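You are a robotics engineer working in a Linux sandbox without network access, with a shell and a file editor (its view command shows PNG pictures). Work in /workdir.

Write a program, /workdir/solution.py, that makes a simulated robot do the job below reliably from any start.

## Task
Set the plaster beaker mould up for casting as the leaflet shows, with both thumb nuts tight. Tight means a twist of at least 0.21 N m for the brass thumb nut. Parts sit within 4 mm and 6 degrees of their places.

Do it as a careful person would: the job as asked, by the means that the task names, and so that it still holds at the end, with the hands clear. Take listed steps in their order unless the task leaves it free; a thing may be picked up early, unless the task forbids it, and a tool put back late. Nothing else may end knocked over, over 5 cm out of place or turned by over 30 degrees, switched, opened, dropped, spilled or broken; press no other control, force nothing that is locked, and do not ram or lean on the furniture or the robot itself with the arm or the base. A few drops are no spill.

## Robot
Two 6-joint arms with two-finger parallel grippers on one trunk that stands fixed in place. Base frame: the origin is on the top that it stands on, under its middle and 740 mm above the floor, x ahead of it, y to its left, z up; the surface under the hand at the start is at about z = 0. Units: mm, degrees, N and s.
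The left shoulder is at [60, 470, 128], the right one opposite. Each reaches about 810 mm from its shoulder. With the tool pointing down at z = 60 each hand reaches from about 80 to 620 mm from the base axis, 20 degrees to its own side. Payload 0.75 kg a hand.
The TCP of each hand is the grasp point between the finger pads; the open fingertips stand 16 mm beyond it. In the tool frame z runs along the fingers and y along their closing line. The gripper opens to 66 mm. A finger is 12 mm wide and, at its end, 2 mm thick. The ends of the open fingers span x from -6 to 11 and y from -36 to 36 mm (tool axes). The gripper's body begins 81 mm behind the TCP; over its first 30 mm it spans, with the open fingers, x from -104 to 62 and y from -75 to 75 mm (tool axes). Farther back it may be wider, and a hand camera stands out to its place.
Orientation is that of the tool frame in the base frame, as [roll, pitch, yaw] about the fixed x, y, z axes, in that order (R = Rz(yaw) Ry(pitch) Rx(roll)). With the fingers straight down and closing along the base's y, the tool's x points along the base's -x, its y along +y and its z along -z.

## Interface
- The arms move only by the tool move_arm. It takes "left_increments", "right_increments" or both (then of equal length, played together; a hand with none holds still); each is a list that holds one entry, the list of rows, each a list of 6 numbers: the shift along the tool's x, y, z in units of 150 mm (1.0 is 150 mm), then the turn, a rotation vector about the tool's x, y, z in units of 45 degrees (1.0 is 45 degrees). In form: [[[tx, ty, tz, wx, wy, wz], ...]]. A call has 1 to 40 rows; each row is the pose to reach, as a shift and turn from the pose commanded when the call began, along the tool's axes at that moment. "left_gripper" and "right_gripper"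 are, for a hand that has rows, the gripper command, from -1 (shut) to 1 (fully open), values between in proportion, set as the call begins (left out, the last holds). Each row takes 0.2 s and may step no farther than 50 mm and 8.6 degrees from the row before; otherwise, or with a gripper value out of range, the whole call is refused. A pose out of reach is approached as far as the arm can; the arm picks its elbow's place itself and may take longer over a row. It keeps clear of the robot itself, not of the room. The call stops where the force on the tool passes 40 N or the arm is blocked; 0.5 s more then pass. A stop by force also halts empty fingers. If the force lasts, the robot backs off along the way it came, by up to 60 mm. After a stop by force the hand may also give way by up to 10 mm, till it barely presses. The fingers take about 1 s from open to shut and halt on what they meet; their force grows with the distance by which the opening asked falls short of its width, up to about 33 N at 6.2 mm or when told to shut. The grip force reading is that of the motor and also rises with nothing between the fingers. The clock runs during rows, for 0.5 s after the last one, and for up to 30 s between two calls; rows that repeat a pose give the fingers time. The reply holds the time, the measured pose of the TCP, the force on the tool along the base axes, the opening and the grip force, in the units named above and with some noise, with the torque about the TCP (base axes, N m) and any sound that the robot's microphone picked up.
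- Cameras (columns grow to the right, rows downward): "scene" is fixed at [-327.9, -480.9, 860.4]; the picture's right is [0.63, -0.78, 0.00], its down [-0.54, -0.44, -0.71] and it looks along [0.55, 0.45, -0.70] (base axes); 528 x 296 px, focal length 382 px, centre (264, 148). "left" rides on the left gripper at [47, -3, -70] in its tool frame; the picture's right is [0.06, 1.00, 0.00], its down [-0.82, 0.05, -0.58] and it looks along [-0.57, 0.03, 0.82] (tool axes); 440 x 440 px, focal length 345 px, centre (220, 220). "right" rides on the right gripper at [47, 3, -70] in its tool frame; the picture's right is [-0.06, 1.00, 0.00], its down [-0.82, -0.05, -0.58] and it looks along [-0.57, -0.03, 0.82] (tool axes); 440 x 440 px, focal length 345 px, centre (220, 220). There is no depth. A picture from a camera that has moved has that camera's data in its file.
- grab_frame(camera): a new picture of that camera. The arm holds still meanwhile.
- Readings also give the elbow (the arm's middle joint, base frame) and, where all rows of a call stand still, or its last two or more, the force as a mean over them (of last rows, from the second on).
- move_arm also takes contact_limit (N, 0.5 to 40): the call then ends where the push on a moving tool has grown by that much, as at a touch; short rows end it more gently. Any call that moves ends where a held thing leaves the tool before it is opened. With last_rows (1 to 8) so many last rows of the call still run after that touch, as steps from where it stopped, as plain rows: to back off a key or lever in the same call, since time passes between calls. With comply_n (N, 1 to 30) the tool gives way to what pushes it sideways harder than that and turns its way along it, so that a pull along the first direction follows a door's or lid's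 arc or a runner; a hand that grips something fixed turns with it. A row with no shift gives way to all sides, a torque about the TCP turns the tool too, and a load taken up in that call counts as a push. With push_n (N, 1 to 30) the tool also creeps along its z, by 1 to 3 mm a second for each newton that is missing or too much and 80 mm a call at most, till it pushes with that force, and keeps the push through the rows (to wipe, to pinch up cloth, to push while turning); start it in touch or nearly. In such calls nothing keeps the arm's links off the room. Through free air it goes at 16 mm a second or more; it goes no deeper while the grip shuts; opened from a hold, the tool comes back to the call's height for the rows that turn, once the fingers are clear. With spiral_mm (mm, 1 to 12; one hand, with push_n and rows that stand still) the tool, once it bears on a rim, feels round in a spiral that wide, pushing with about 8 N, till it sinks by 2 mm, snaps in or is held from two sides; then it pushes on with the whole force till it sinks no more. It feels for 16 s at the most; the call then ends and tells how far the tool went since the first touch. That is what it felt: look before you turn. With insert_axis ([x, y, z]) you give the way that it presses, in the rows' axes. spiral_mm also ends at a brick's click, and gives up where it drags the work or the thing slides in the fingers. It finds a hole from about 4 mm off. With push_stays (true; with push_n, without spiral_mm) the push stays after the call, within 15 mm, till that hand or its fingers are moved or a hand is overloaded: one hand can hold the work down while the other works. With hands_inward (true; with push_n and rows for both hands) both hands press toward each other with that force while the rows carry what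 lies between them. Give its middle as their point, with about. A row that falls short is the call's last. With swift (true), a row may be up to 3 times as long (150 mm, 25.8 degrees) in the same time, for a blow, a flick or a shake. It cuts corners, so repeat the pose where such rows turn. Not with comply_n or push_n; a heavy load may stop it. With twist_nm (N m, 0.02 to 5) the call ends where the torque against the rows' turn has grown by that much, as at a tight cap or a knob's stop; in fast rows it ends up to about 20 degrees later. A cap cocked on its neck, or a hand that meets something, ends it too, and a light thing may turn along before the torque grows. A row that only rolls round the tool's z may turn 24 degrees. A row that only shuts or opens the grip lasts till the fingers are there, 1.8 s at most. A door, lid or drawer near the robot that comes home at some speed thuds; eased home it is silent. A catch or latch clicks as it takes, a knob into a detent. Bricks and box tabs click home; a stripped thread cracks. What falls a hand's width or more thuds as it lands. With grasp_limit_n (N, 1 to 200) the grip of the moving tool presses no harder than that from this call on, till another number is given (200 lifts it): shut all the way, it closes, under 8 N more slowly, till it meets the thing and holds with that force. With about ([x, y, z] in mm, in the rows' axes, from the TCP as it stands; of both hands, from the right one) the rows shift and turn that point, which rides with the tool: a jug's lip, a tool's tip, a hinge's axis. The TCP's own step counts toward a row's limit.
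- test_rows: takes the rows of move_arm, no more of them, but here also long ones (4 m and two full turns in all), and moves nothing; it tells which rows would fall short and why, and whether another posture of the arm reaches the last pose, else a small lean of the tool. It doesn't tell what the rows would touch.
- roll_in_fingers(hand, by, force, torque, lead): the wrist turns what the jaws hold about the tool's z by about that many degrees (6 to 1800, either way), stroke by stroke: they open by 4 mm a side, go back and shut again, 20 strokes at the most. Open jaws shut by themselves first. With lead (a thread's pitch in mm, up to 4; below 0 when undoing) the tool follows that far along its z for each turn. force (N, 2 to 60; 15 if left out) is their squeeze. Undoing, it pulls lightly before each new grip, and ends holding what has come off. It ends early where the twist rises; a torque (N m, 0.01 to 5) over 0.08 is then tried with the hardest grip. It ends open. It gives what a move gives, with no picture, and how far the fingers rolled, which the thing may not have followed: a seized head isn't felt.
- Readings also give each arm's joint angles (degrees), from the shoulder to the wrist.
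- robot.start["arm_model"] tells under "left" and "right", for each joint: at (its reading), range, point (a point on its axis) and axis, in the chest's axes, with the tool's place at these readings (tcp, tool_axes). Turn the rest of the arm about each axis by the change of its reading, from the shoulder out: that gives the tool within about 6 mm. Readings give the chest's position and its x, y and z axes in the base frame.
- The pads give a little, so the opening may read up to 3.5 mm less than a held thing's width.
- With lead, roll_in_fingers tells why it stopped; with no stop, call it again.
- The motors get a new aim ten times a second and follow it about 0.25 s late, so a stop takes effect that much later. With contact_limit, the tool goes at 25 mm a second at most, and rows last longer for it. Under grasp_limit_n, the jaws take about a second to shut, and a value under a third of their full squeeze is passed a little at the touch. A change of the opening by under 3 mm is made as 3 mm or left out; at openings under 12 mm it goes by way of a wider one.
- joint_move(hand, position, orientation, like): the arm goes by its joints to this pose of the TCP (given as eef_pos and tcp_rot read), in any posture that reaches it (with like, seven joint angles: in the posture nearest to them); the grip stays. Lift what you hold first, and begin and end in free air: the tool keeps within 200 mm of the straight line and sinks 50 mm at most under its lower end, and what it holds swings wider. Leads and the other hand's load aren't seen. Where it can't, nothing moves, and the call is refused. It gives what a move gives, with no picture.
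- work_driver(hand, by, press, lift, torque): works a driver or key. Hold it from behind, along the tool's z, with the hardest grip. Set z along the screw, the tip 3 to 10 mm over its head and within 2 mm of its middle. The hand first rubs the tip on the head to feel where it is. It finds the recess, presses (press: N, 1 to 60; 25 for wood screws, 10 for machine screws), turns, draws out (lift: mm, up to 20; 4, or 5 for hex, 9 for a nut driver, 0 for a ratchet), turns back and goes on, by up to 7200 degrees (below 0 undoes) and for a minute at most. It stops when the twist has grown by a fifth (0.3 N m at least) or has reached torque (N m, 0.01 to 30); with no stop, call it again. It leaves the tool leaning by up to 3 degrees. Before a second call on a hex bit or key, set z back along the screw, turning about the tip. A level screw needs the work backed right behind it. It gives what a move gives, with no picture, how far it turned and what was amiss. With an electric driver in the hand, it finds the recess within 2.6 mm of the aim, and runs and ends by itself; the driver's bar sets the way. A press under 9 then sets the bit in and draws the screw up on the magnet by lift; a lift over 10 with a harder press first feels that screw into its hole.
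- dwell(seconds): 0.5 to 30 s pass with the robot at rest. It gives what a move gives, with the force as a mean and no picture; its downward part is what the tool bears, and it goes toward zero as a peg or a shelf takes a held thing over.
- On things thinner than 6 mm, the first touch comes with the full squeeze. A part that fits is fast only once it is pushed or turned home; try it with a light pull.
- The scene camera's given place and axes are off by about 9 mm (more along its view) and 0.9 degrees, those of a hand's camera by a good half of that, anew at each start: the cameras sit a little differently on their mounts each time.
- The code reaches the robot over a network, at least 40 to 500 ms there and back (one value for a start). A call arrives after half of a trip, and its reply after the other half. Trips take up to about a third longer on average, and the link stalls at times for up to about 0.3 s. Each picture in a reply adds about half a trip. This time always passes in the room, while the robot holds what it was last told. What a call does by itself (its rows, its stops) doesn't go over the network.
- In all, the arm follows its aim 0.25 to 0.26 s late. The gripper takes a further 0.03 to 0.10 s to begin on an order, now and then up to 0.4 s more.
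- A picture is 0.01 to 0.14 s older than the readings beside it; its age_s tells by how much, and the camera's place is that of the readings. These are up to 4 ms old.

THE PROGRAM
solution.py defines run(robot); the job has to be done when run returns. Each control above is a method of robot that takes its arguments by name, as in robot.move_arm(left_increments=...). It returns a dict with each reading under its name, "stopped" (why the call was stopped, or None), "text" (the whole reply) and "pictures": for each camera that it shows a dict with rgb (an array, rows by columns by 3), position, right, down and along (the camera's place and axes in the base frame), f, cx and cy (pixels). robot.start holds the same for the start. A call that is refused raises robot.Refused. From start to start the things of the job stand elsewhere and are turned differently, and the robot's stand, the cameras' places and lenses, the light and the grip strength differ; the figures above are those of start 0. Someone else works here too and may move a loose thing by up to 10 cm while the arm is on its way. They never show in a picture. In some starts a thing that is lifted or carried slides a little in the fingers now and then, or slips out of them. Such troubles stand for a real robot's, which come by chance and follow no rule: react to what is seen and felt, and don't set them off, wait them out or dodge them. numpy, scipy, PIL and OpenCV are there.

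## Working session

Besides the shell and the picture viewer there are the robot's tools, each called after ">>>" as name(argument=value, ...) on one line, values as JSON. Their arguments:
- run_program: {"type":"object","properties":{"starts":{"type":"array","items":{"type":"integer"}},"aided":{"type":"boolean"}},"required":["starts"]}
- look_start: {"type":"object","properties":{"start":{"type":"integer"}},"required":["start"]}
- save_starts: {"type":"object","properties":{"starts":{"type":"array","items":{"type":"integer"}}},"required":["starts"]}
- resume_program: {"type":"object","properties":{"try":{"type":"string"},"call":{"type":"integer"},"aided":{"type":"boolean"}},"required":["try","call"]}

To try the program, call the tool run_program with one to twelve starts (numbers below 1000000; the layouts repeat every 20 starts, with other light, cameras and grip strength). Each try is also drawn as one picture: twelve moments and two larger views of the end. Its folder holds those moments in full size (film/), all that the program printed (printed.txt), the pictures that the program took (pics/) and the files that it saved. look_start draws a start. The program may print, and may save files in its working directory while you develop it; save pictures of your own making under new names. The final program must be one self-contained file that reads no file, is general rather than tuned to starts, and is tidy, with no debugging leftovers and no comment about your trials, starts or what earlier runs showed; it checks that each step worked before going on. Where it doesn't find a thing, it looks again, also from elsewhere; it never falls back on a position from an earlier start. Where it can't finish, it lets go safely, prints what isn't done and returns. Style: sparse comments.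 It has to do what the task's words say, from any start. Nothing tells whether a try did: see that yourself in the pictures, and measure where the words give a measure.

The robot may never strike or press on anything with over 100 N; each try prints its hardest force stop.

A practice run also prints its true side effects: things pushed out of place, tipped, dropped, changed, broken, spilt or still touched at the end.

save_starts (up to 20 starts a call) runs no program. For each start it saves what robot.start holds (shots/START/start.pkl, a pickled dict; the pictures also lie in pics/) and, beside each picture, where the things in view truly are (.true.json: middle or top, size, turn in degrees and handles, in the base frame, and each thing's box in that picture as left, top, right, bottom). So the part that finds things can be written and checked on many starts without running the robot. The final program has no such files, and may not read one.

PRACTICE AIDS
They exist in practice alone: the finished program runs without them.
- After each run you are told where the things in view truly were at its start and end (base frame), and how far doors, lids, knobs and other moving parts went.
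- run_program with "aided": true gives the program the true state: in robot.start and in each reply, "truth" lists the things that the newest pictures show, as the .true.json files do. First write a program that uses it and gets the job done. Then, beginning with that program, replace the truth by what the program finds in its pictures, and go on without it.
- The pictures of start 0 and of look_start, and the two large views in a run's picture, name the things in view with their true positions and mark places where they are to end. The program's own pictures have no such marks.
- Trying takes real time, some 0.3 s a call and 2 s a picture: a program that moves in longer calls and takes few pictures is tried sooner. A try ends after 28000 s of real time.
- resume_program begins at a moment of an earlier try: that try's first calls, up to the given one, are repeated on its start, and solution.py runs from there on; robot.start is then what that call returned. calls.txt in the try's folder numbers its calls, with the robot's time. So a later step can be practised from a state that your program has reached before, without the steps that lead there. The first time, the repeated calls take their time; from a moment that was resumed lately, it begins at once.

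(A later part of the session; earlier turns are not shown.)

```bash
cd /workdir; wc -l src/*.py; ls runs
```

```text
   87 src/a_geometry.py
  178 src/b_shapes.py
  219 src/c_vision.py
   99 src/d_arm.py
  162 src/e_hand.py
  192 src/f_bench.py
  286 src/g_plan.py
  218 src/h_eyes.py
  351 src/i_job.py
 1792 total
003_start0
004_start0
005_start0
006_start0
006_start3
007_start0
007_start1
007_start2
008_start0
009_start0
009_start1
009_start2
010_start4
011_start4
012_start10
012_start11
012_start3
012_start5
012_start6
012_start7
012_start8
012_start9
013_start1
013_start12
013_start13
014_start13
015_start1
015_start12
015_start13
016_start1
016_start12
016_start13
017_start12
018_start12
019_start0
019_start1
019_start12
020_start0
021_start0
021_start1
021_start2
021_start3
022_start4
023_start4
024_start0
024_start1
024_start4
024_start8
025_start1
025_start4
025_start5
025_start8
025_start9
026_start12
026_start13
026_start2
026_start3
026_start8
026_start9
```

```bash
cd /workdir; cat src/i_job.py
```

```text
# ---------------------------------------------------------------- the job

# Each step's part, its seat on the base, and the earlier steps whose parts it has to line up with.
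STEPS = {
    "foot block": ("foot block", pose((0, 0, 22)), []),
    "rear half": ("half", pose((0, 0, 42)), ["foot block"]),
    "front half": ("half", pose((0, 0, 42), (0, 0, 180)), ["rear half"]),
    "hoop": ("hoop", pose((0, 0, 90)), ["rear half", "front half"]),
    "collar": ("collar", pose((0, 0, 108)), ["rear half", "front half"]),
    "bar": ("bar", pose((0, 0, 141.5)), []),
    "first nut": ("nut", pose((STUD_X, 0, 161)), []),
    "second nut": ("nut", pose((-STUD_X, 0, 161)), []),
    "funnel": ("funnel", pose((0, 0, 133.5)), ["bar"]),
}
PITCH, THREAD, TIGHT, WRIST_FRICTION = 1.25, 7.5, 0.21, 0.06
SEATED, FLUSH, MOST_TRIES = 3.3, 1.1, 24


class Job(Scout):
    def __init__(self, hands):
        super().__init__(hands)
        self.parts = {step: Part(name) for step, (name, _, _) in STEPS.items()}
        self.done, self.tries, self.presses = set(), Counter(), 0

    def pending(self):
        return [step for step in STEPS if step not in self.done]

    def goal(self, step):
        _, seat, guides = STEPS[step]
        offsets = [between(self.base.pose, self.parts[guide].pose @ inv(STEPS[guide][1])) for guide in guides]
        return self.base.pose @ nudge(np.mean(offsets or [np.zeros(6)], 0) * (1, 1, 0, 0, 0, 1)) @ seat

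    def offset(self, step):
        """How far the worst point of a step's part is beside and above its seat."""
        part, goal = self.parts[step], self.goal(step)
        off = apply(part.nearest_twin(goal), part.shape.outer) - apply(goal, part.shape.outer)
        return norm(off[:, :2], axis=1).max(), off[:, 2].max()

    def take(self, hand, part, pinch, grip):
        views = []
        for height in (56, 0):
            self.go(hand, hand.leaning(raised(backed(part.pose @ grip, APPROACH), height)), opening=pinch.opening)
            views.append(hand.look())
            fit = self.refit(part, views[-1:], 3, 4)
            if fit.quality < 0.45:
                raise Trouble(f"the {part.name} isn't where it was")
            part.put(fit.pose)
        both = self.refit(part, views, 2, 3)
        part.put(self.levelled(both if both.quality > fit.quality - 0.15 else fit, self.besides(part)))
        hand.slide(backed(part.pose @ grip, APPROACH - 8))
        hand.slide(part.pose @ grip, 8)
        part.pinch = pinch
        hand.grip(0, grasp_limit_n=part.kind.squeeze)
        if not max(2, pinch.width - 6) < hand.width < min(pinch.width + 9, pinch.opening - 4):
            hand.grip(pinch.opening)
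            raise Trouble(f"the grip missed the {part.name}")
        hand.held = part
        part.put(part.pose, hand.tool)
        part.local[1, 3] -= (part.local @ grip)[1, 3]
        hand.slide(raised(hand.tool(), 26), 10)
        self.see_held(hand, hand.look())

    def see_held(self, hand, view):
        """Brings the held part's place in the grip up to date, with as little change as the view asks."""
        fit = self.refit(hand.held, [view], 0.5, 0.8)
        for shift, turn, gain in ((2, 3, 0.05), (5, 10, 0.1)):
            if fit.quality < 1 - 2.5 * gain:
                wider = self.refit(hand.held, [view], shift, turn)
                fit = wider if wider.quality > fit.quality + gain else fit
        _log("held %.2f" % fit.quality, fit.doubt[0, 0] ** .5, fit.x.round(1), fit=fit)
        if fit.quality < 0.35:
            raise Trouble(f"the {hand.held.name} doesn't show in the grip")
        hand.held.put(fit.pose, hand.tool)

    def release(self, hand):
        part, hand.held = hand.held, None
        part.put(part.pose)
        hand.relax()
        hand.grip(part.pinch.opening)
        hand.slide(hand.tool(hand.leaning(backed(hand.tool(), APPROACH - 4))))

    def lay(self, hand, spot=None):
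        """Lays the held part on a free spot."""
        part = hand.held
        grip, cost = inv(part.local), np.inf
        if spot is not None:
            costs = self.effort(hand, part, spot @ part.kind.twins @ grip, part.pinch.opening, floor=0, spare=0)
            cost, spot = costs.min(), spot @ part.kind.twins[costs.argmin()]
        if np.isinf(cost):
            cost, spot = self.laying(hand, part, self.places(part, [hand], 8), grip, part.pinch.opening)
        if np.isinf(cost):
            raise Trouble(f"there is no place to lay the {part.name}")
        self.go(hand, hand.leaning(raised(spot @ grip, 22)))
        self.set_down(hand, spot @ grip, 8)

    def set_down(self, hand, T, height):
        part = hand.held
        hand.slide(raised(T, height), 8)
        hand.lower(lambda height: raised(T, height), part.local[:3, 3], 0, np.inf, -16)
        self.release(hand)
        part.lost = tilt(part.pose) > 8

    def seat(self, hand, step):
        """Sets the held part on its seat. A half comes in from the side with its foot ahead, the hoop far wall first."""
        part, kind = hand.held, hand.held.kind
        costs = self.seating(hand, part, self.goal(step), inv(part.local), -1)[:, 0]
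        if np.isinf(costs.min()):
            raise Trouble(f"the {part.name} can't be seated in this grip")
        rolls = hand.solve(self.goal(step) @ kind.twins @ inv(part.local))[:, 5]
        twin = kind.twins[np.argmin(costs + abs(rolls - hand.joints[5]) / 60)]
        slant, heights, asides, way, manner = pose(), [0], [0], np.zeros(3), {"entry": kind.entry}
        if part.shape is HALF:
            slant, heights, asides, way = spin(0, -1.2), (4, 13, 25, 40), (-1, 2.5, 2.5, 9), np.array([0, 1, 0])
            manner = {"entry": 3}
        elif part.shape is HOOP:
            way = -np.round((twin @ inv(part.local))[:3, 3] / (75, 60, np.inf))
            wall = pose(-way * HOOP.holes[0].hi)
            slant, heights, asides = wall @ pose(turn=5.5 * np.cross(UP, way)) @ inv(wall), (30, 32.5), (-0.3, 1.7)
            manner = {"entry": 27, "wiggles": [2], "stride": 1.6, "push": 3}

        def tool(height):
            lift = pose(way * np.interp(height, heights, asides) + height * UP)
            return self.goal(step) @ pose(groping) @ lift @ slant @ twin @ inv(part.local)

        along = np.cross(UP, way) * (part.shape is HOOP)
        for attempt, groping in enumerate(np.outer((0, 0, 1, -1), along)):
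            if not attempt:
                self.go(hand, hand.leaning(tool(kind.entry + HOVER + (18 if part.shape is HALF else 12))))
            self.see_seating(hand, step)
            hand.slide(tool(kind.entry + HOVER), 8)
            hand.lower(tool, part.local[:3, 3], home=kind.drop + SEATED, until=kind.drop or -10, **manner)
            self.see_seating(hand, step)
            _log("low", np.round(self.offset(step), 1), between(self.goal(step), part.pose @ inv(twin)).round(1))
            if self.offset(step)[1] < kind.drop + (4 if kind.drop else 5.5):
                self.presses = 0
                return self.release(hand)
            hand.relax()
            hand.wiggle(1.5, -6)
            hand.slide(tool(kind.entry + HOVER + 6), 6)
        raise Trouble(f"the {part.name} doesn't go home")

    def see_seating(self, hand, step):
        view = hand.look()
        self.see_held(hand, view)
        self.calibration.see_base(view, self.besides(self.base))
        self.review(STEPS[step][2], [view])

    def press(self, hoop):
        """Presses the high side of a stuck hoop down with the shut fingertips."""
        slope = hoop.pose[2, :2]
        side = 1 if slope[1] > 0 else -1
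        place = np.array([40 * slope[0] / max(norm(slope), 0.04), 46.5 * side, 18])
        top, opposite = point(hoop.pose, place), point(hoop.pose, place * (-1, -1, 1))
        tip = np.array([2.7, 0, FINGER_TIP])
        T = pose(top + 20 * UP) @ spin(2, heading(hoop.pose) + np.array([90, 270])) @ DOWN @ pose(-tip)
        options = [(hand, q) for hand in self.hands for q in hand.leaning(T)]
        costs = [self.effort(hand, hoop, raised(hand.tool(q[None]), -20), 0, 0, spare=0)[0] for hand, q in options]
        if np.isinf(min(costs)):
            raise Trouble("no hand can press the hoop")
        hand, q = options[np.argmin(costs)]
        T = pose(top - point(hand.tool(q), tip)) @ hand.tool(q)
        self.go(hand, hand.leaning(raised(T, 25)), opening=0)
        hand.slide(raised(T, 7), 8)
        depth = max(opposite[2] - 10, self.goal("hoop")[2, 3] + 19) - top[2]
        home, push = (np.inf, 9) if self.offset("hoop")[1] < 25.5 else (-3, 3)
        hand.lower(lambda height: raised(T, height), tip, 2, home, depth, push=push)
        self.presses += 1
        hand.slide(raised(T, 15))
        return hand

    def inspect(self, hand, step):
        """Looks at a part on the base, and from a second side if it isn't plainly home."""
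        part, views = self.parts[step], []
        top = point(self.goal(step), part.shape.middle * (1, 1, 2))
        part.lost = True
        for _ in range(2):
            views += self.another_view(hand, part, top, max(170, part.shape.size), views)
            if not views:
                break
            self.calibration.loosen(0.4, 0.2)
            self.calibration.see_base(views[-1], self.besides(self.base) + [part])
            goal = self.goal(step)
            part.put(part.nearest_twin(goal))
            fit = self.refit(part, views, 2, 3, blend(part.pose, goal, [0.5, 1]))
            part.put(fit.pose, self.base.frame)
            part.lost = fit.quality < GOOD_FIT
            self.review(STEPS[step][2], views)
            _log("saw %.2f" % fit.quality, np.round(self.offset(step), 1), "bulge %.1f" % self.bulge() if step in ("front half", "hoop") else "")
            if self.seated(step):
                break

    def bulge(self):
        """How much wider or longer than a closed pair the halves stand at their top."""
        top = HALF.solids[1].hi
        corners = np.vstack([apply(inv(self.goal("hoop")) @ self.parts[step].pose, top * [(-1, 1, 1), (1, 1, 1)])
                             for step in STEPS["hoop"][2]])
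        return (np.ptp(corners, axis=0) - 2 * top)[:2].max()

    def seated(self, step):
        flush = step != "front half" or self.bulge() < FLUSH + 0.15 * self.tries[step]
        return not self.parts[step].lost and max(self.offset(step)) < SEATED and flush

    def settle(self, step):
        part = self.parts[step]
        part.put(upright(part.nearest_twin(self.goal(step)), part.shape.hi * UP), self.base.frame)

    def review(self, steps, views):
        """Brings the poses of these steps' seated parts up to date."""
        for step in steps:
            fit = self.refit(self.parts[step], views, 1.2, 0.8)
            _log("review", step, "%.2f" % fit.quality, fit.count, fit.x.round(1))
            if fit.count > 50 and fit.quality > GOOD_FIT:
                self.parts[step].put(fit.pose)
                self.settle(step)

    def tighten(self, step):
        """Turns a nut down in strokes, by small steps near the bar, till the wrist feels more than the twist asked for."""
        nut = self.parts[step]
        hand, grip, sweep = self.plan_strokes(nut)
        pinch, twists = nut.kind.pinches[0], [0, 0]

        def tool(angle, height=0):
            return raised(nut.pose, height) @ spin(2, -angle) @ grip

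        def turn(start, end):
            hand.follow(hand.solve(tool(np.linspace(start, end, int(abs(end - start) / 7.6) + 2)[1:])))
            return end

        def tight():
            second, first = sorted(twists)[-2:]
            return first > TIGHT + 0.13 or (first + second) / 2 > TIGHT + max(0.02, 0.08 - 0.004 * len(twists))

        self.go(hand, hand.leaning(tool(0, 30)), opening=pinch.opening)
        seen = self.refit(nut, [hand.look()], 1.5, 0.2)
        nut.put(pose(seen.pose[:3, 3]) @ spin(2, heading(nut.pose)), self.base.frame)
        hand.slide(tool(0, 18))
        hand.slide(tool(0), 6)
        for _ in range(int(1.5 * THREAD / PITCH * 360 / sweep) + 4):
            hand.grip(0, grasp_limit_n=nut.kind.squeeze)
            angle, strained = 0, 0
            while angle < sweep and strained < 5 and pinch.width - 3 < hand.width < pinch.width + 3 and not tight():
                stride = 4 if strained else 45 if self.offset(step)[1] + THREAD > 2.8 and len(twists) < 3 else 8
                angle = turn(angle, min(sweep, angle + stride))
                twist = hand.torque[2] - WRIST_FRICTION
                strained = strained + 1 if twist > 0.1 or strained > 1 else 0
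                twists += [twist] * (strained > 0)
            hand.relax()
            hand.grip(pinch.opening)
            nut.put(raised(nut.pose, -PITCH * angle / 360), self.base.frame)
            _log("stroke", hand.side, round(tilt(grip @ DOWN)), angle, nut.local[2, 3].round(1), (100 * np.array(twists[2:])).round().astype(int), loud=tight())
            if tight():
                return hand
            if angle < sweep and not strained or len(twists) > 30:
                break
            turn(angle, 0)
        raise Trouble("the nut doesn't come tight")

    def advance(self, step):
        """Does the next thing that a step needs."""
        part = self.parts[step]
        beside, above = self.offset(step)
        if self.seated(step):
            self.settle(step)
            if part.shape is NUT:
                hand = self.tighten(part)
                self.calibration.loosen(2, 1.5)
                self.inspect(hand, step)
                if part.lost or self.offset(step)[1] > SEATED - THREAD:
                    raise Trouble("the nut isn't down on the bar")
            _log("DONE", step)
            self.done.add(step)
        elif part.shape is HOOP and beside < 6 and above < (29 if self.presses < 3 else 25):
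            self.inspect(self.press(part), step)
        else:
            hand, pinch, grip, spot = self.plan(part, self.goal(step))
            _log("plan", hand.side, "lean %d" % tilt(part.pose @ grip @ DOWN), "" if spot is None else "relay %d" % tilt(spot))
            self.take(hand, part, pinch, grip)
            if spot is None:
                self.seat(hand, step)
                self.inspect(hand, step)
            else:
                self.lay(hand, spot)

    def let_go(self):
        """Lays down what a hand still holds: on a free spot, or else right below."""
        for hand in self.hands:
            part = hand.held
            for spot_wanted in (True, False):
                height = apply(part.pose, part.shape.outer)[:, 2].min() - BOARD_TOP if part else 0
                try:
                    if hand.held and hand.width > max(2, part.pinch.width / 3):
                        self.lay(hand) if spot_wanted else self.set_down(hand, raised(hand.tool(), -height), height)
                except Trouble:
                    continue
            if hand.held:
                part.put(raised(part.pose, -0.8 * height))
                hand.held, part.lost = None, True

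    def take_stock(self):
        """Finds what is lost, and undoes the last steps if their parts have been knocked off their seats."""
        views = self.check_base()
        for step, part in self.parts.items():
            if part.lost and self.offset(step)[0] < 10:
                self.inspect(views[-1].arm, step)
        for part in [part for part in self.parts.values() if part.lost]:
            self.relocate(part)
            _log("found", part.middle.round().astype(int), round(tilt(part.pose)), loud=1)
        for step in reversed([step for step in STEPS if step in self.done]):
            part = self.parts[step]
            if part.shape is not NUT and self.refit(part, views, 1, 0.7).quality < GOOD_FIT:
                self.inspect(views[-1].arm, step)
            self.review([step], views)
            if not self.seated(step):
                _log("UNDO", step, loud=1)
                self.done.discard(step)
                if part.lost:
                    self.relocate(part)
            elif step != "front half":
                break

    def work(self):
        views = self.survey()
        self.find_parts(views, list(self.parts.values()))
        self.find_label(views)
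        while self.pending():
            step = self.pending()[0]
            self.tries[step] += 1
            if self.tries[step] > MOST_TRIES:
                raise Trouble(f"the {step} can't be brought home")
            try:
                if any(part.lost for part in self.parts.values()):
                    self.take_stock()
                step = self.pending()[0]
                self.advance(step)
            except Trouble as trouble:
                _log("!", str(trouble)[17:70] if "in row" in str(trouble) else trouble, loud=1)
                self.let_go()
                self.parts[step].lost = True
                self.tries[step] += 1


def run(robot):
    hands = [Hand(robot, side) for side in ("left", "right")]
    hands[0].other, hands[1].other = hands[::-1]
    job = Job(hands)
    for action in (job.work, job.let_go, *(partial(job.park, hand) for hand in hands)):
        try:
            action()
        except Trouble as trouble:
            print(f"Stopped: {trouble}.")
    print(f"Not done: {', '.join(job.pending())}." if job.pending() else "The mould is set up.")
```

```bash
cd /workdir; cat src/a_geometry.py src/b_shapes.py src/c_vision.py
```

```text
"""Sets the plaster beaker mould up in the leaflet's order. Units: mm, degrees, N, N m."""
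from collections import Counter
from copy import copy
from functools import cached_property, partial
from itertools import product

import cv2
import numpy as np
from numpy.linalg import inv, norm
from scipy.spatial.transform import Rotation

UP, FLAT = np.array([0.0, 0.0, 1.0]), np.array([1.0, 1.0, 0.0])


class Trouble(Exception):
    """A step did not work."""


# ---------------------------------------------------------------- poses

def pose(position=(0, 0, 0), turn=(0, 0, 0)):
    position, turn = np.broadcast_arrays(np.array(position, float), np.radians(turn))
    T = np.zeros(position.shape[:-1] + (4, 4))
    T[..., :3, :3] = Rotation.from_rotvec(turn.reshape(-1, 3).copy()).as_matrix().reshape(turn.shape + (3,))
    T[..., :3, 3] = position
    T[..., 3, 3] = 1
    return T


def spin(axis, degrees):
    a = np.radians(degrees)
    i, j = (axis + 1) % 3, (axis + 2) % 3
    T = np.zeros(np.shape(a) + (4, 4))
    T[..., axis, axis] = T[..., 3, 3] = 1
    T[..., i, i] = T[..., j, j] = np.cos(a)
    T[..., j, i], T[..., i, j] = np.sin(a), -np.sin(a)
    return T


def nudge(x):
    x = np.asarray(x, float)
    return pose(x[..., :3], x[..., 3:])


def between(A, B):
    """The shift and turn that take pose A to pose B, in A's axes."""
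    D = inv(A) @ B
    turn = Rotation.from_matrix(D[..., :3, :3].reshape(-1, 3, 3)).as_rotvec(degrees=True)
    return np.concatenate([D[..., :3, 3], turn.reshape(D.shape[:-2] + (3,))], -1)


def apply(T, points):
    return np.asarray(points) @ np.swapaxes(T[..., :3, :3], -1, -2) + T[..., None, :3, 3]


def point(T, p):
    return T[..., :3, :3] @ np.asarray(p, float) + T[..., :3, 3]


def raised(T, height):
    return pose(np.multiply.outer(height, UP)) @ T


def backed(T, length):
    return T @ pose(np.multiply.outer(length, -UP))


def unit(v):
    return v / (norm(v, axis=-1, keepdims=True) + 1e-9)


def heading(T):
    return np.degrees(np.arctan2(T[..., 1, 0], T[..., 0, 0]))


def tilt(T):
    return np.degrees(np.arccos(np.clip(T[..., 2, 2], -1, 1)))


def camera_pose(picture):
    axes = np.array([picture["right"], picture["down"], picture["along"]]).T
    return pose(picture["position"], Rotation.from_matrix(axes).as_rotvec(degrees=True))


DOWN = spin(1, 180)


# ---------------------------------------------------------------- shapes

class Box:
    def __init__(self, x, y, z):
        self.lo, self.hi = np.array([sorted(s) if np.ndim(s) else (-s, s) for s in (x, y, z)], float).T

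    def distance(self, p):
        d = np.maximum(self.lo - p, p - self.hi)
        return norm(np.maximum(d, 0), axis=-1) + np.minimum(d.max(-1), 0)

    def crossing(self, p, ray, inset):
        a, b = (self.lo + inset - p) / (ray + 1e-12), (self.hi - inset - p) / (ray + 1e-12)
        return np.minimum(a, b).max(-1), np.maximum(a, b).min(-1)

    def edges(self):
        corners = np.array(list(product(*zip(self.lo, self.hi))))
        return [line(corners[i], corners[i | bit]) for i in range(8) for bit in (1, 2, 4) if not i & bit]

    def outline(self, eye):
        return []


class Round:
    """An upright cylinder, or a cone if the radius at the top is given."""

    def __init__(self, radius, z, x=0.0, top=None):
        self.r0, self.r1 = radius, radius if top is None else top
        self.z0, self.z1 = z
        self.x = x
        wide = max(self.r0, self.r1)
        self.lo, self.hi = np.array([x - wide, -wide, self.z0]), np.array([x + wide, wide, self.z1])

    def radius(self, z):
        return self.r0 + (self.r1 - self.r0) * (z - self.z0) / (self.z1 - self.z0)

    def distance(self, p):
        z = p[..., 2]
        a = np.hypot(p[..., 0] - self.x, p[..., 1]) - self.radius(np.clip(z, self.z0, self.z1))
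        b = np.maximum(self.z0 - z, z - self.z1)
        return np.hypot(np.maximum(a, 0), np.maximum(b, 0)) + np.minimum(np.maximum(a, b), 0)

    def crossing(self, p, ray, inset):
        o, d = p[:, :2] - (self.x, 0), ray[:, :2]
        dd = (d * d).sum(1) + 1e-12
        middle = -(o * d).sum(1) / dd
        half = np.sqrt(np.maximum(middle ** 2 - ((o * o).sum(1) - (min(self.r0, self.r1) - inset) ** 2) / dd, 0))
        a, b = (np.array([[self.z0 + inset], [self.z1 - inset]]) - p[:, 2]) / (ray[:, 2] + 1e-12)
        return np.maximum(middle - half, np.minimum(a, b)), np.minimum(middle + half, np.maximum(a, b))

    def edges(self):
        return [circle(self.r0, self.z0, self.x), circle(self.r1, self.z1, self.x)]

    def outline(self, eye):
        c = self.radius(eye[2]) / (np.hypot(eye[0] - self.x, eye[1]) + 1e-9)
        if abs(c) >= 1:
            return []
        sides = np.arctan2(eye[1], eye[0] - self.x) + np.arccos(c) * np.array([-1, 1])
        return [line(*[(self.x + r * np.cos(a), r * np.sin(a), z) for r, z in ((self.r0, self.z0), (self.r1, self.z1))])
                for a in sides]


def line(a, b, spacing=2.0):
    """Edge samples, as rows of position and direction."""
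    a, b = np.array(a, float), np.array(b, float)
    n = int(np.clip(norm(b - a) / spacing, 2, 80))
    along = np.arange(1, n)[:, None] / n
    return np.hstack([a + along * (b - a), np.tile(unit(b - a), (n - 1, 1))])


def circle(radius, z, x=0.0):
    a = np.linspace(0, 2 * np.pi, int(max(24, 3.2 * radius)), endpoint=False) + 0.05
    return np.c_[x + radius * np.cos(a), radius * np.sin(a), z + 0 * a, -np.sin(a), np.cos(a), 0 * a]


class Shape:
    """Solids less holes. Its colour shows at the points inner, and not at the points around."""

    around = np.zeros((0, 3))

    def __init__(self, colour, solids, holes=(), lines=()):
        self.colour, self.solids, self.holes = colour, solids, holes
        self.lo, self.hi = np.min([s.lo for s in solids], 0), np.max([s.hi for s in solids], 0)
        self.middle, self.size = (self.lo + self.hi) / 2, norm(self.hi - self.lo)
        creases = np.vstack([e for s in [*solids, *holes] for e in s.edges()] + list(lines))
        _, first = np.unique(creases[:, :3].round(1), axis=0, return_index=True)
        creases = creases[np.sort(first)]
        self.creases = creases[abs(self.distance(creases[:, :3])) < 0.05]

    @cached_property
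    def inner(self):
        p = np.random.default_rng(0).uniform(self.lo, self.hi, (12000, 3))
        return self.spread(p[self.distance(p) < -1], 48)

    @cached_property
    def outer(self):
        return self.spread(self.creases[:, :3], 90)

    def spread(self, p, count):
        gap, chosen = norm(p - self.middle, axis=1) + 1e3, []
        for _ in range(count):
            chosen.append(p[gap.argmax()])
            gap = np.minimum(gap, norm(p - chosen[-1], axis=1))
        return np.array(chosen)

    def distance(self, p):
        d = np.min([s.distance(p) for s in self.solids], 0)
        for hole in self.holes:
            d = np.maximum(d, hole.r0 - np.hypot(p[..., 0] - hole.x, p[..., 1]) if isinstance(hole, Round)
                           else (hole.hi[:2] - abs(p[..., :2])).min(-1))
        return d

    def hides(self, p, eye, inset=0.3):
        ray, length = unit(eye - p), norm(eye - p, axis=1)
        gaps = [hole.crossing(p * FLAT + self.middle * UP, ray * FLAT, -inset) for hole in self.holes]
        hidden = np.zeros(len(p), bool)
        for solid in self.solids:
            a, b = solid.crossing(p, ray, inset)
            a, b = np.maximum(a, 0), np.minimum(b, length)
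            hit = b > a
            for c, d in gaps:
                hit &= (c > a + 1e-6) | (d < b - 1e-6)
            hidden |= hit
        return hidden

    def edges(self, eye):
        edges = np.vstack([self.creases] + [e for s in self.solids for e in s.outline(eye)])
        return edges[~self.hides(edges[:, :3], eye)]


BOARD_TOP, STUD_X, STUD_TOP = 12.0, 88.0, 178.0
SIDES = (-1, 1)

PLATE = Shape("blue", [Box(109.9, 69.9, (0, 19.9))]
              + [Box(39.5, (46.1 * s, 51 * s), (22, 27.6)) for s in SIDES]
              + [Box((56.2 * s, 61.2 * s), 29.5, (22, 27.6)) for s in SIDES])
BASE = Shape("blue", PLATE.solids + [Round(7.9, (22, 145), STUD_X * s) for s in SIDES]
             + [Round(3.9, (145, STUD_TOP - 0.8), STUD_X * s) for s in SIDES])
BASE.inner = PLATE.inner
FOOT = Shape("white", [Box(54, 44.1, (0, 20)), Round(25, (20, 33.3), top=22)])
HALF = Shape("white", [Box(54, (0.4, 43.8), (0, 48.3)), Box(49.3, (0.4, 39), (48.3, 75))],
             [Round(26, (0, 75))], [line((26 * s, 0.4, 0), (26 * s, 0.4, 75)) for s in SIDES])
HOOP = Shape("red", [Box(55.8, 45.7, (0.2, 17.8))], [Box(50.2, 40.2, (0.2, 17.8))])
COLLAR = Shape("pink", [Round(24, (0, 10)), Round(35, (10, 32))], [Round(16, (0, 32))])
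BAR = Shape("wood", [Box(105, 22, (0, 12))],
            [Round(12.3, (0, 12))] + [Round(4.7, (0, 12), STUD_X * s) for s in SIDES])
NUT = Shape("brass", [Round(9, (0, 6)), Round(14.6, (6, 17))], [Round(4, (0, 17))])
RING = Shape("wood", [Round(24, (0, 24))], [Round(13.3, (0, 24))])
FUNNEL = Shape("green", [Round(11, (0, 20)), Round(15.5, (20, 24)), Round(15.5, (24, 42), top=28), Round(28, (42, 54))],
               lines=[circle(26, 54)])
LEAFLET = Shape("white", [Box((0, 3), 210, (0, 297))])
LEAFLET.inner, LEAFLET.around = (
    np.vstack([line((x, -y, z), (x, y, z), 16)] + [line((0, y * s, 20), (0, y * s, 200), 16) for s in SIDES])[:, :3]
    for x, y, z in ((0, 203, 16), (-14, 220, 3)))
TRUNK = Shape(None, [Round(70, (0, 900))])
COLUMN = Shape(None, [Round(75, (0, 170))])


class Thing:
    """A shape at a pose. It rides with a frame: the bench, the base or a tool."""

    lost = False

    def __init__(self, shape, where, frame=pose):
        self.shape = shape
        self.put(where, frame)

    def put(self, where, frame=pose):
        self.frame, self.local = frame, inv(frame()) @ where

    @property
    def pose(self):
        return self.frame() @ self.local

    @property
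    def middle(self):
        return point(self.pose, self.shape.middle)


# ---------------------------------------------------------------- pictures

DIRECTIONS, PIXEL_DOUBT = 8, 1.5
GROUND = np.array([130.0, 116.0, 94.0], np.float32)
FINGER_TIP, WIDEST = 16.0, 66.0
# Outline of the finger on the +y side with the grip shut, in the tool frame.
FINGER_LINES = [((-2.3, 0.2, 16), (-16.7, 4.2, -24)), ((-2.3, 0.2, 16), (7.8, 0.2, 16)), ((7.8, 2, 16), (13, 13.2, -10))]


class Fingers:
    """The fingers' outline as the hand's own camera sees it."""

    colour = None

    def __init__(self, width):
        one = np.vstack([line(a, b, 1.0) for a, b in FINGER_LINES]) + (0, width / 2, 0, 0, 0, 0)
        self.lines = np.vstack([one, one * (1, -1, 1, 1, -1, 1)])

    def edges(self, eye):
        return self.lines


def step(value, start, end):
    return np.clip((value - start) / (end - start), 0, 1)


class View:
    def __init__(self, arm, picture):
        self.arm, self.width = arm, arm.width
        self.joints = arm.inverse(camera_pose(picture) @ inv(arm.given_mount))
        self.rgb = np.asarray(picture["rgb"], np.float32)
        self.focal, self.centre = picture["f"], np.array([picture["cx"], picture["cy"]]) - 0.5
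        self.last = np.array(self.rgb.shape[1::-1]) - 1

    @property
    def camera(self):
        return self.arm.camera(self.joints)

    def pixels(self, p):
        return p[..., :2] / np.maximum(p[..., 2:], 1) * self.focal + self.centre

    def index(self, pixels):
        u = np.clip(pixels + 0.5, 0, self.last).astype(np.intp)
        return u[..., 1], u[..., 0]

    @cached_property
    def frame(self):
        return np.pad(np.ones(self.last[::-1] - 5, bool), 3)

    @cached_property
    def free(self):
        """Pixels that the fingers don't cover."""
        covered = np.zeros(self.frame.shape, np.uint8)
        finger = np.vstack([np.reshape(FINGER_LINES, (-1, 3)), [(-22, 4, -42), (-22, 24, -42), (25, 21, -40)]])
        carriage = np.array(list(product((-22, 24), (10, 45), [-42])))
        for side, corners in product(SIDES, (finger, carriage)):
            p = apply(inv(self.arm.mount()), (corners + (0, self.width / 2, 0)) * (1, side, 1))
            cv2.fillConvexPoly(covered, cv2.convexHull(self.pixels(p).round().astype(np.int32)), 1)
        return self.frame & (cv2.dilate(covered, np.ones((11, 11))) == 0)

    @cached_property
    def chamfer(self):
        """For each direction, the distance to the nearest edge that runs that way."""
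        level = cv2.GaussianBlur(np.log(self.rgb + 20), (0, 0), 0.9)
        gx, gy = cv2.Sobel(level, -1, 1, 0) / 8, cv2.Sobel(level, -1, 0, 1) / 8
        best = (gx * gx + gy * gy).argmax(2)[..., None]
        gx, gy = np.take_along_axis(gx, best, 2)[..., 0], np.take_along_axis(gy, best, 2)[..., 0]
        edge = (cv2.Canny(np.int16(gx * 2000), np.int16(gy * 2000), 50, 110, L2gradient=True) > 0) & self.free
        way = np.arctan2(gx, -gy) / np.pi * DIRECTIONS
        maps = []
        for k in range(DIRECTIONS):
            alike = abs((way - k + DIRECTIONS / 2) % DIRECTIONS - DIRECTIONS / 2) < 1
            maps.append(cv2.distanceTransform(np.uint8(~(edge & alike)), cv2.DIST_L2, 3))
        return np.uint8(np.minimum(maps, 60) * 4)

    @cached_property
    def colours(self):
        """For each material, how much each pixel looks like it."""
        r, g, b = np.moveaxis(np.log(cv2.GaussianBlur(self.rgb, (0, 0), 1) * self.arm.balance + 6), 2, 0)
        red, blue, light = r - g, b - g, g - np.log(GROUND[1])
        return {
            "blue": step(blue - red, 0.15, 0.35) * step(blue, 0.03, 0.15),
            "white": step(abs(red + 0.04), 0.12, 0.08) * step(abs(blue + 0.08), 0.2, 0.12) * step(light, -1.2, 0.45),
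            "pink": step(abs(red - 0.15), 0.11, 0.07) * step(red + 0.55 * blue, -0.01, 0.02) * step(light, -0.6, 0.45),
            "wood": step(abs(red - 0.26), 0.115, 0.08) * step(abs(blue + 0.52), 0.28, 0.2),
            "brass": step(abs(red - 0.2), 0.35, 0.22) * step(blue - 0.5 * light, -0.62, -0.82),
            "red": step(red, 0.4, 0.6) * step(red + blue, 0.3, 0.48),
            "green": step(red, -0.2, -0.4) * step(blue, -0.1, -0.25),
        }

    def likeness(self, shape, T):
        if shape.colour is None:
            return 0.0
        at = self.index(self.pixels(apply(T, shape.inner)))
        return np.where(self.free[at], self.colours[shape.colour][at], 0.6).mean(-1)

    def visible(self, shape, T, screens=(), most=260):
        """Edge samples of a shape at pose T that show; screens may hide them. All poses are in the camera's frame."""
        edges = shape.edges(inv(T)[:3, 3])
        p = apply(T, edges[:, :3])
        shown = (self.frame if isinstance(shape, Fingers) else self.free)[self.index(self.pixels(p))] & (p[:, 2] > 20)
        for other, where in screens:
            back = inv(where)
            shown[shown] = ~other.hides(apply(back, p[shown]), back[:3, 3], -0.7)
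        edges = edges[shown]
        return edges[np.linspace(0, len(edges) - 1, min(most, len(edges))).astype(int)]

    def closeness(self, edges, T, blur):
        """How near the picture's edges lie to the samples (0 to 1), for many poses T."""
        R = np.swapaxes(T[:, :3, :3], 1, 2).astype(np.float32)
        p, d = np.float32(edges[:, :3]) @ R + np.float32(T[:, None, :3, 3]), np.float32(edges[:, 3:]) @ R
        way = np.arctan2(d[..., 1] * p[..., 2] - p[..., 1] * d[..., 2], d[..., 0] * p[..., 2] - p[..., 0] * d[..., 2])
        at = self.index(self.pixels(p))
        gap = self.chamfer[(np.rint(way * (DIRECTIONS / np.pi)).astype(np.intp) % DIRECTIONS, *at)]
        worth = 1 / (1 + (np.arange(256, dtype=np.float32) / 4 / blur) ** 2)
        return np.where(self.free[at], worth[gap], 0.3).mean(1)

    def match(self, edges, T, reach):
        """For each sample, the picture's edge across it: place, normal and weight."""
        u = self.pixels(apply(T, edges[:, :3]))
        along = unit(self.pixels(apply(T, edges[:, :3] + 0.5 * edges[:, 3:])) - u)
        across = along[:, ::-1] * (-1, 1)
        s = np.arange(-reach - 1, reach + 1.1, 0.5)
        grid = u[:, None, None] + s[:, None, None] * across[:, None, None] \
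            + np.arange(-2, 3)[:, None] * along[:, None, None]
        grid = np.float32(grid).reshape(len(u), -1, 2)
        strip = cv2.remap(self.rgb, grid, None, cv2.INTER_CUBIC, borderMode=cv2.BORDER_REPLICATE)
        strip = strip.reshape(len(u), len(s), 5, 3).mean(2)
        slope = norm(strip[:, 2:] - strip[:, :-2], axis=2) / (strip.mean((1, 2))[:, None] + 30)
        a, b, c, s = slope[:, :-2], slope[:, 1:-1], slope[:, 2:], s[2:-2]
        merit = ((b >= c) & (b > a)) * 0.6 * np.tanh(b / 0.6) * np.exp(-1.2 * (s / reach) ** 2)
        at = np.arange(len(u)), merit.argmax(1)
        found = s[at[1]] + 0.5 * np.clip(0.5 * (a - c)[at] / ((a - 2 * b + c)[at] - 1e-9), -0.5, 0.5)
        return u + found[:, None] * across, across, step(merit[at], 0.025, 0.1)


class Sighting:
    """A shape's edges matched in one view."""

    def __init__(self, view, shape, T, reach, screens=()):
        self.view, self.reach = view, reach
        edges = view.visible(shape, T, screens)
        self.points, self.count = edges[:, :3], len(edges)
        self.place, self.across, self.weight = \
            view.match(edges, T, reach) if len(edges) else (np.zeros((0, 2)), np.zeros((0, 2)), np.zeros(0))

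    def misses(self, T):
        p = apply(T, self.points)
        scale = np.maximum(1, 170 / np.maximum(p[:, 2], 20))
        return ((self.view.pixels(p) - self.place) * self.across).sum(1), p, scale

    def support(self, T):
        miss, _, scale = self.misses(T)
        return float((self.weight * (abs(miss) < scale)).sum())

    def equations(self, T):
        """Normal equations for a nudge of T."""
        miss, p, scale = self.misses(T)
        slope = np.c_[self.across, -(self.across * p[:, :2]).sum(1) / p[:, 2]] * (self.view.focal / p[:, 2:])
        slope = slope @ T[:3, :3]
        J = np.hstack([slope, np.radians(np.cross(self.points, slope))])
        w = self.weight / (1 + (miss / np.maximum(0.45 * self.reach, 0.8 * scale)) ** 2) ** 2 / scale ** 2
        return J.T @ (J * w[:, None]), J.T @ (w * miss)


class Fit:
    """The pose, near a guess with the given covariance, at which a shape's edges lie best on those in the views.

    Screens are things that may hide it.
    """

    def __init__(self, shape, views, guess, doubt, screens=()):
        self.shape, self.guess, self.x = shape, guess, np.zeros(6)
        self.doubt = np.diag(np.square(doubt, dtype=float)) if np.ndim(doubt) == 1 else doubt
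        self.views = [(view, back, [(s.shape, back @ s.pose) for s in screens])
                      for view, back in ((view, inv(view.camera)) for view in views)]

    @property
    def pose(self):
        return self.guess @ nudge(self.x)

    @property
    def quality(self):
        alike = np.mean([view.likeness(self.shape, back @ self.pose) for view, back, _ in self.views])
        return self.support * min(1, 0.4 + alike)

    def samples(self, most):
        return [view.visible(self.shape, back @ self.pose, screens, most) for view, back, screens in self.views]

    def explore(self, rounds=7, tries=240, seed=0):
        random = np.random.default_rng(seed)
        cover, stiffness = self.doubt, inv(self.doubt)
        for k, blur in enumerate(np.geomspace(7, 1.5, rounds)):
            if k % 4 == 0:
                samples = self.samples(110)
            x = np.vstack([self.x, random.multivariate_normal(self.x, cover, tries, method="cholesky")])
            poses, merit = self.guess @ nudge(x), -0.004 * (x @ stiffness * x).sum(1)
            for (view, back, _), edges in zip(self.views, samples):
                if len(edges):
                    merit += (view.closeness(edges, back @ poses, blur) + 0.5 * view.likeness(self.shape, back @ poses)) \
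                        * len(edges) / sum(map(len, samples))
            elite = x[np.argsort(-merit)[:tries // 12]]
            self.x, self.merit, cover = elite[0], merit.max(), 0.8 * np.cov(elite.T) + 0.08 * cover
        return self

    def adjust(self, reaches=(4, 3, 2, 2)):
        stiffness = PIXEL_DOUBT ** 2 * inv(self.doubt)
        for reach in reaches:
            seen = [(Sighting(view, self.shape, back @ self.pose, reach, screens), back)
                    for view, back, screens in self.views]
            for _ in range(3):
                H, g = map(sum, zip(*[sighting.equations(back @ self.pose) for sighting, back in seen]))
                self.x = self.x - np.linalg.solve(H + stiffness, g + stiffness @ self.x)
        self.certainty = H / PIXEL_DOUBT ** 2
        self.count = sum(sighting.count for sighting, _ in seen)
        self.support = sum(sighting.support(back @ self.pose) for sighting, back in seen) / (self.count + 5)
        return self
```

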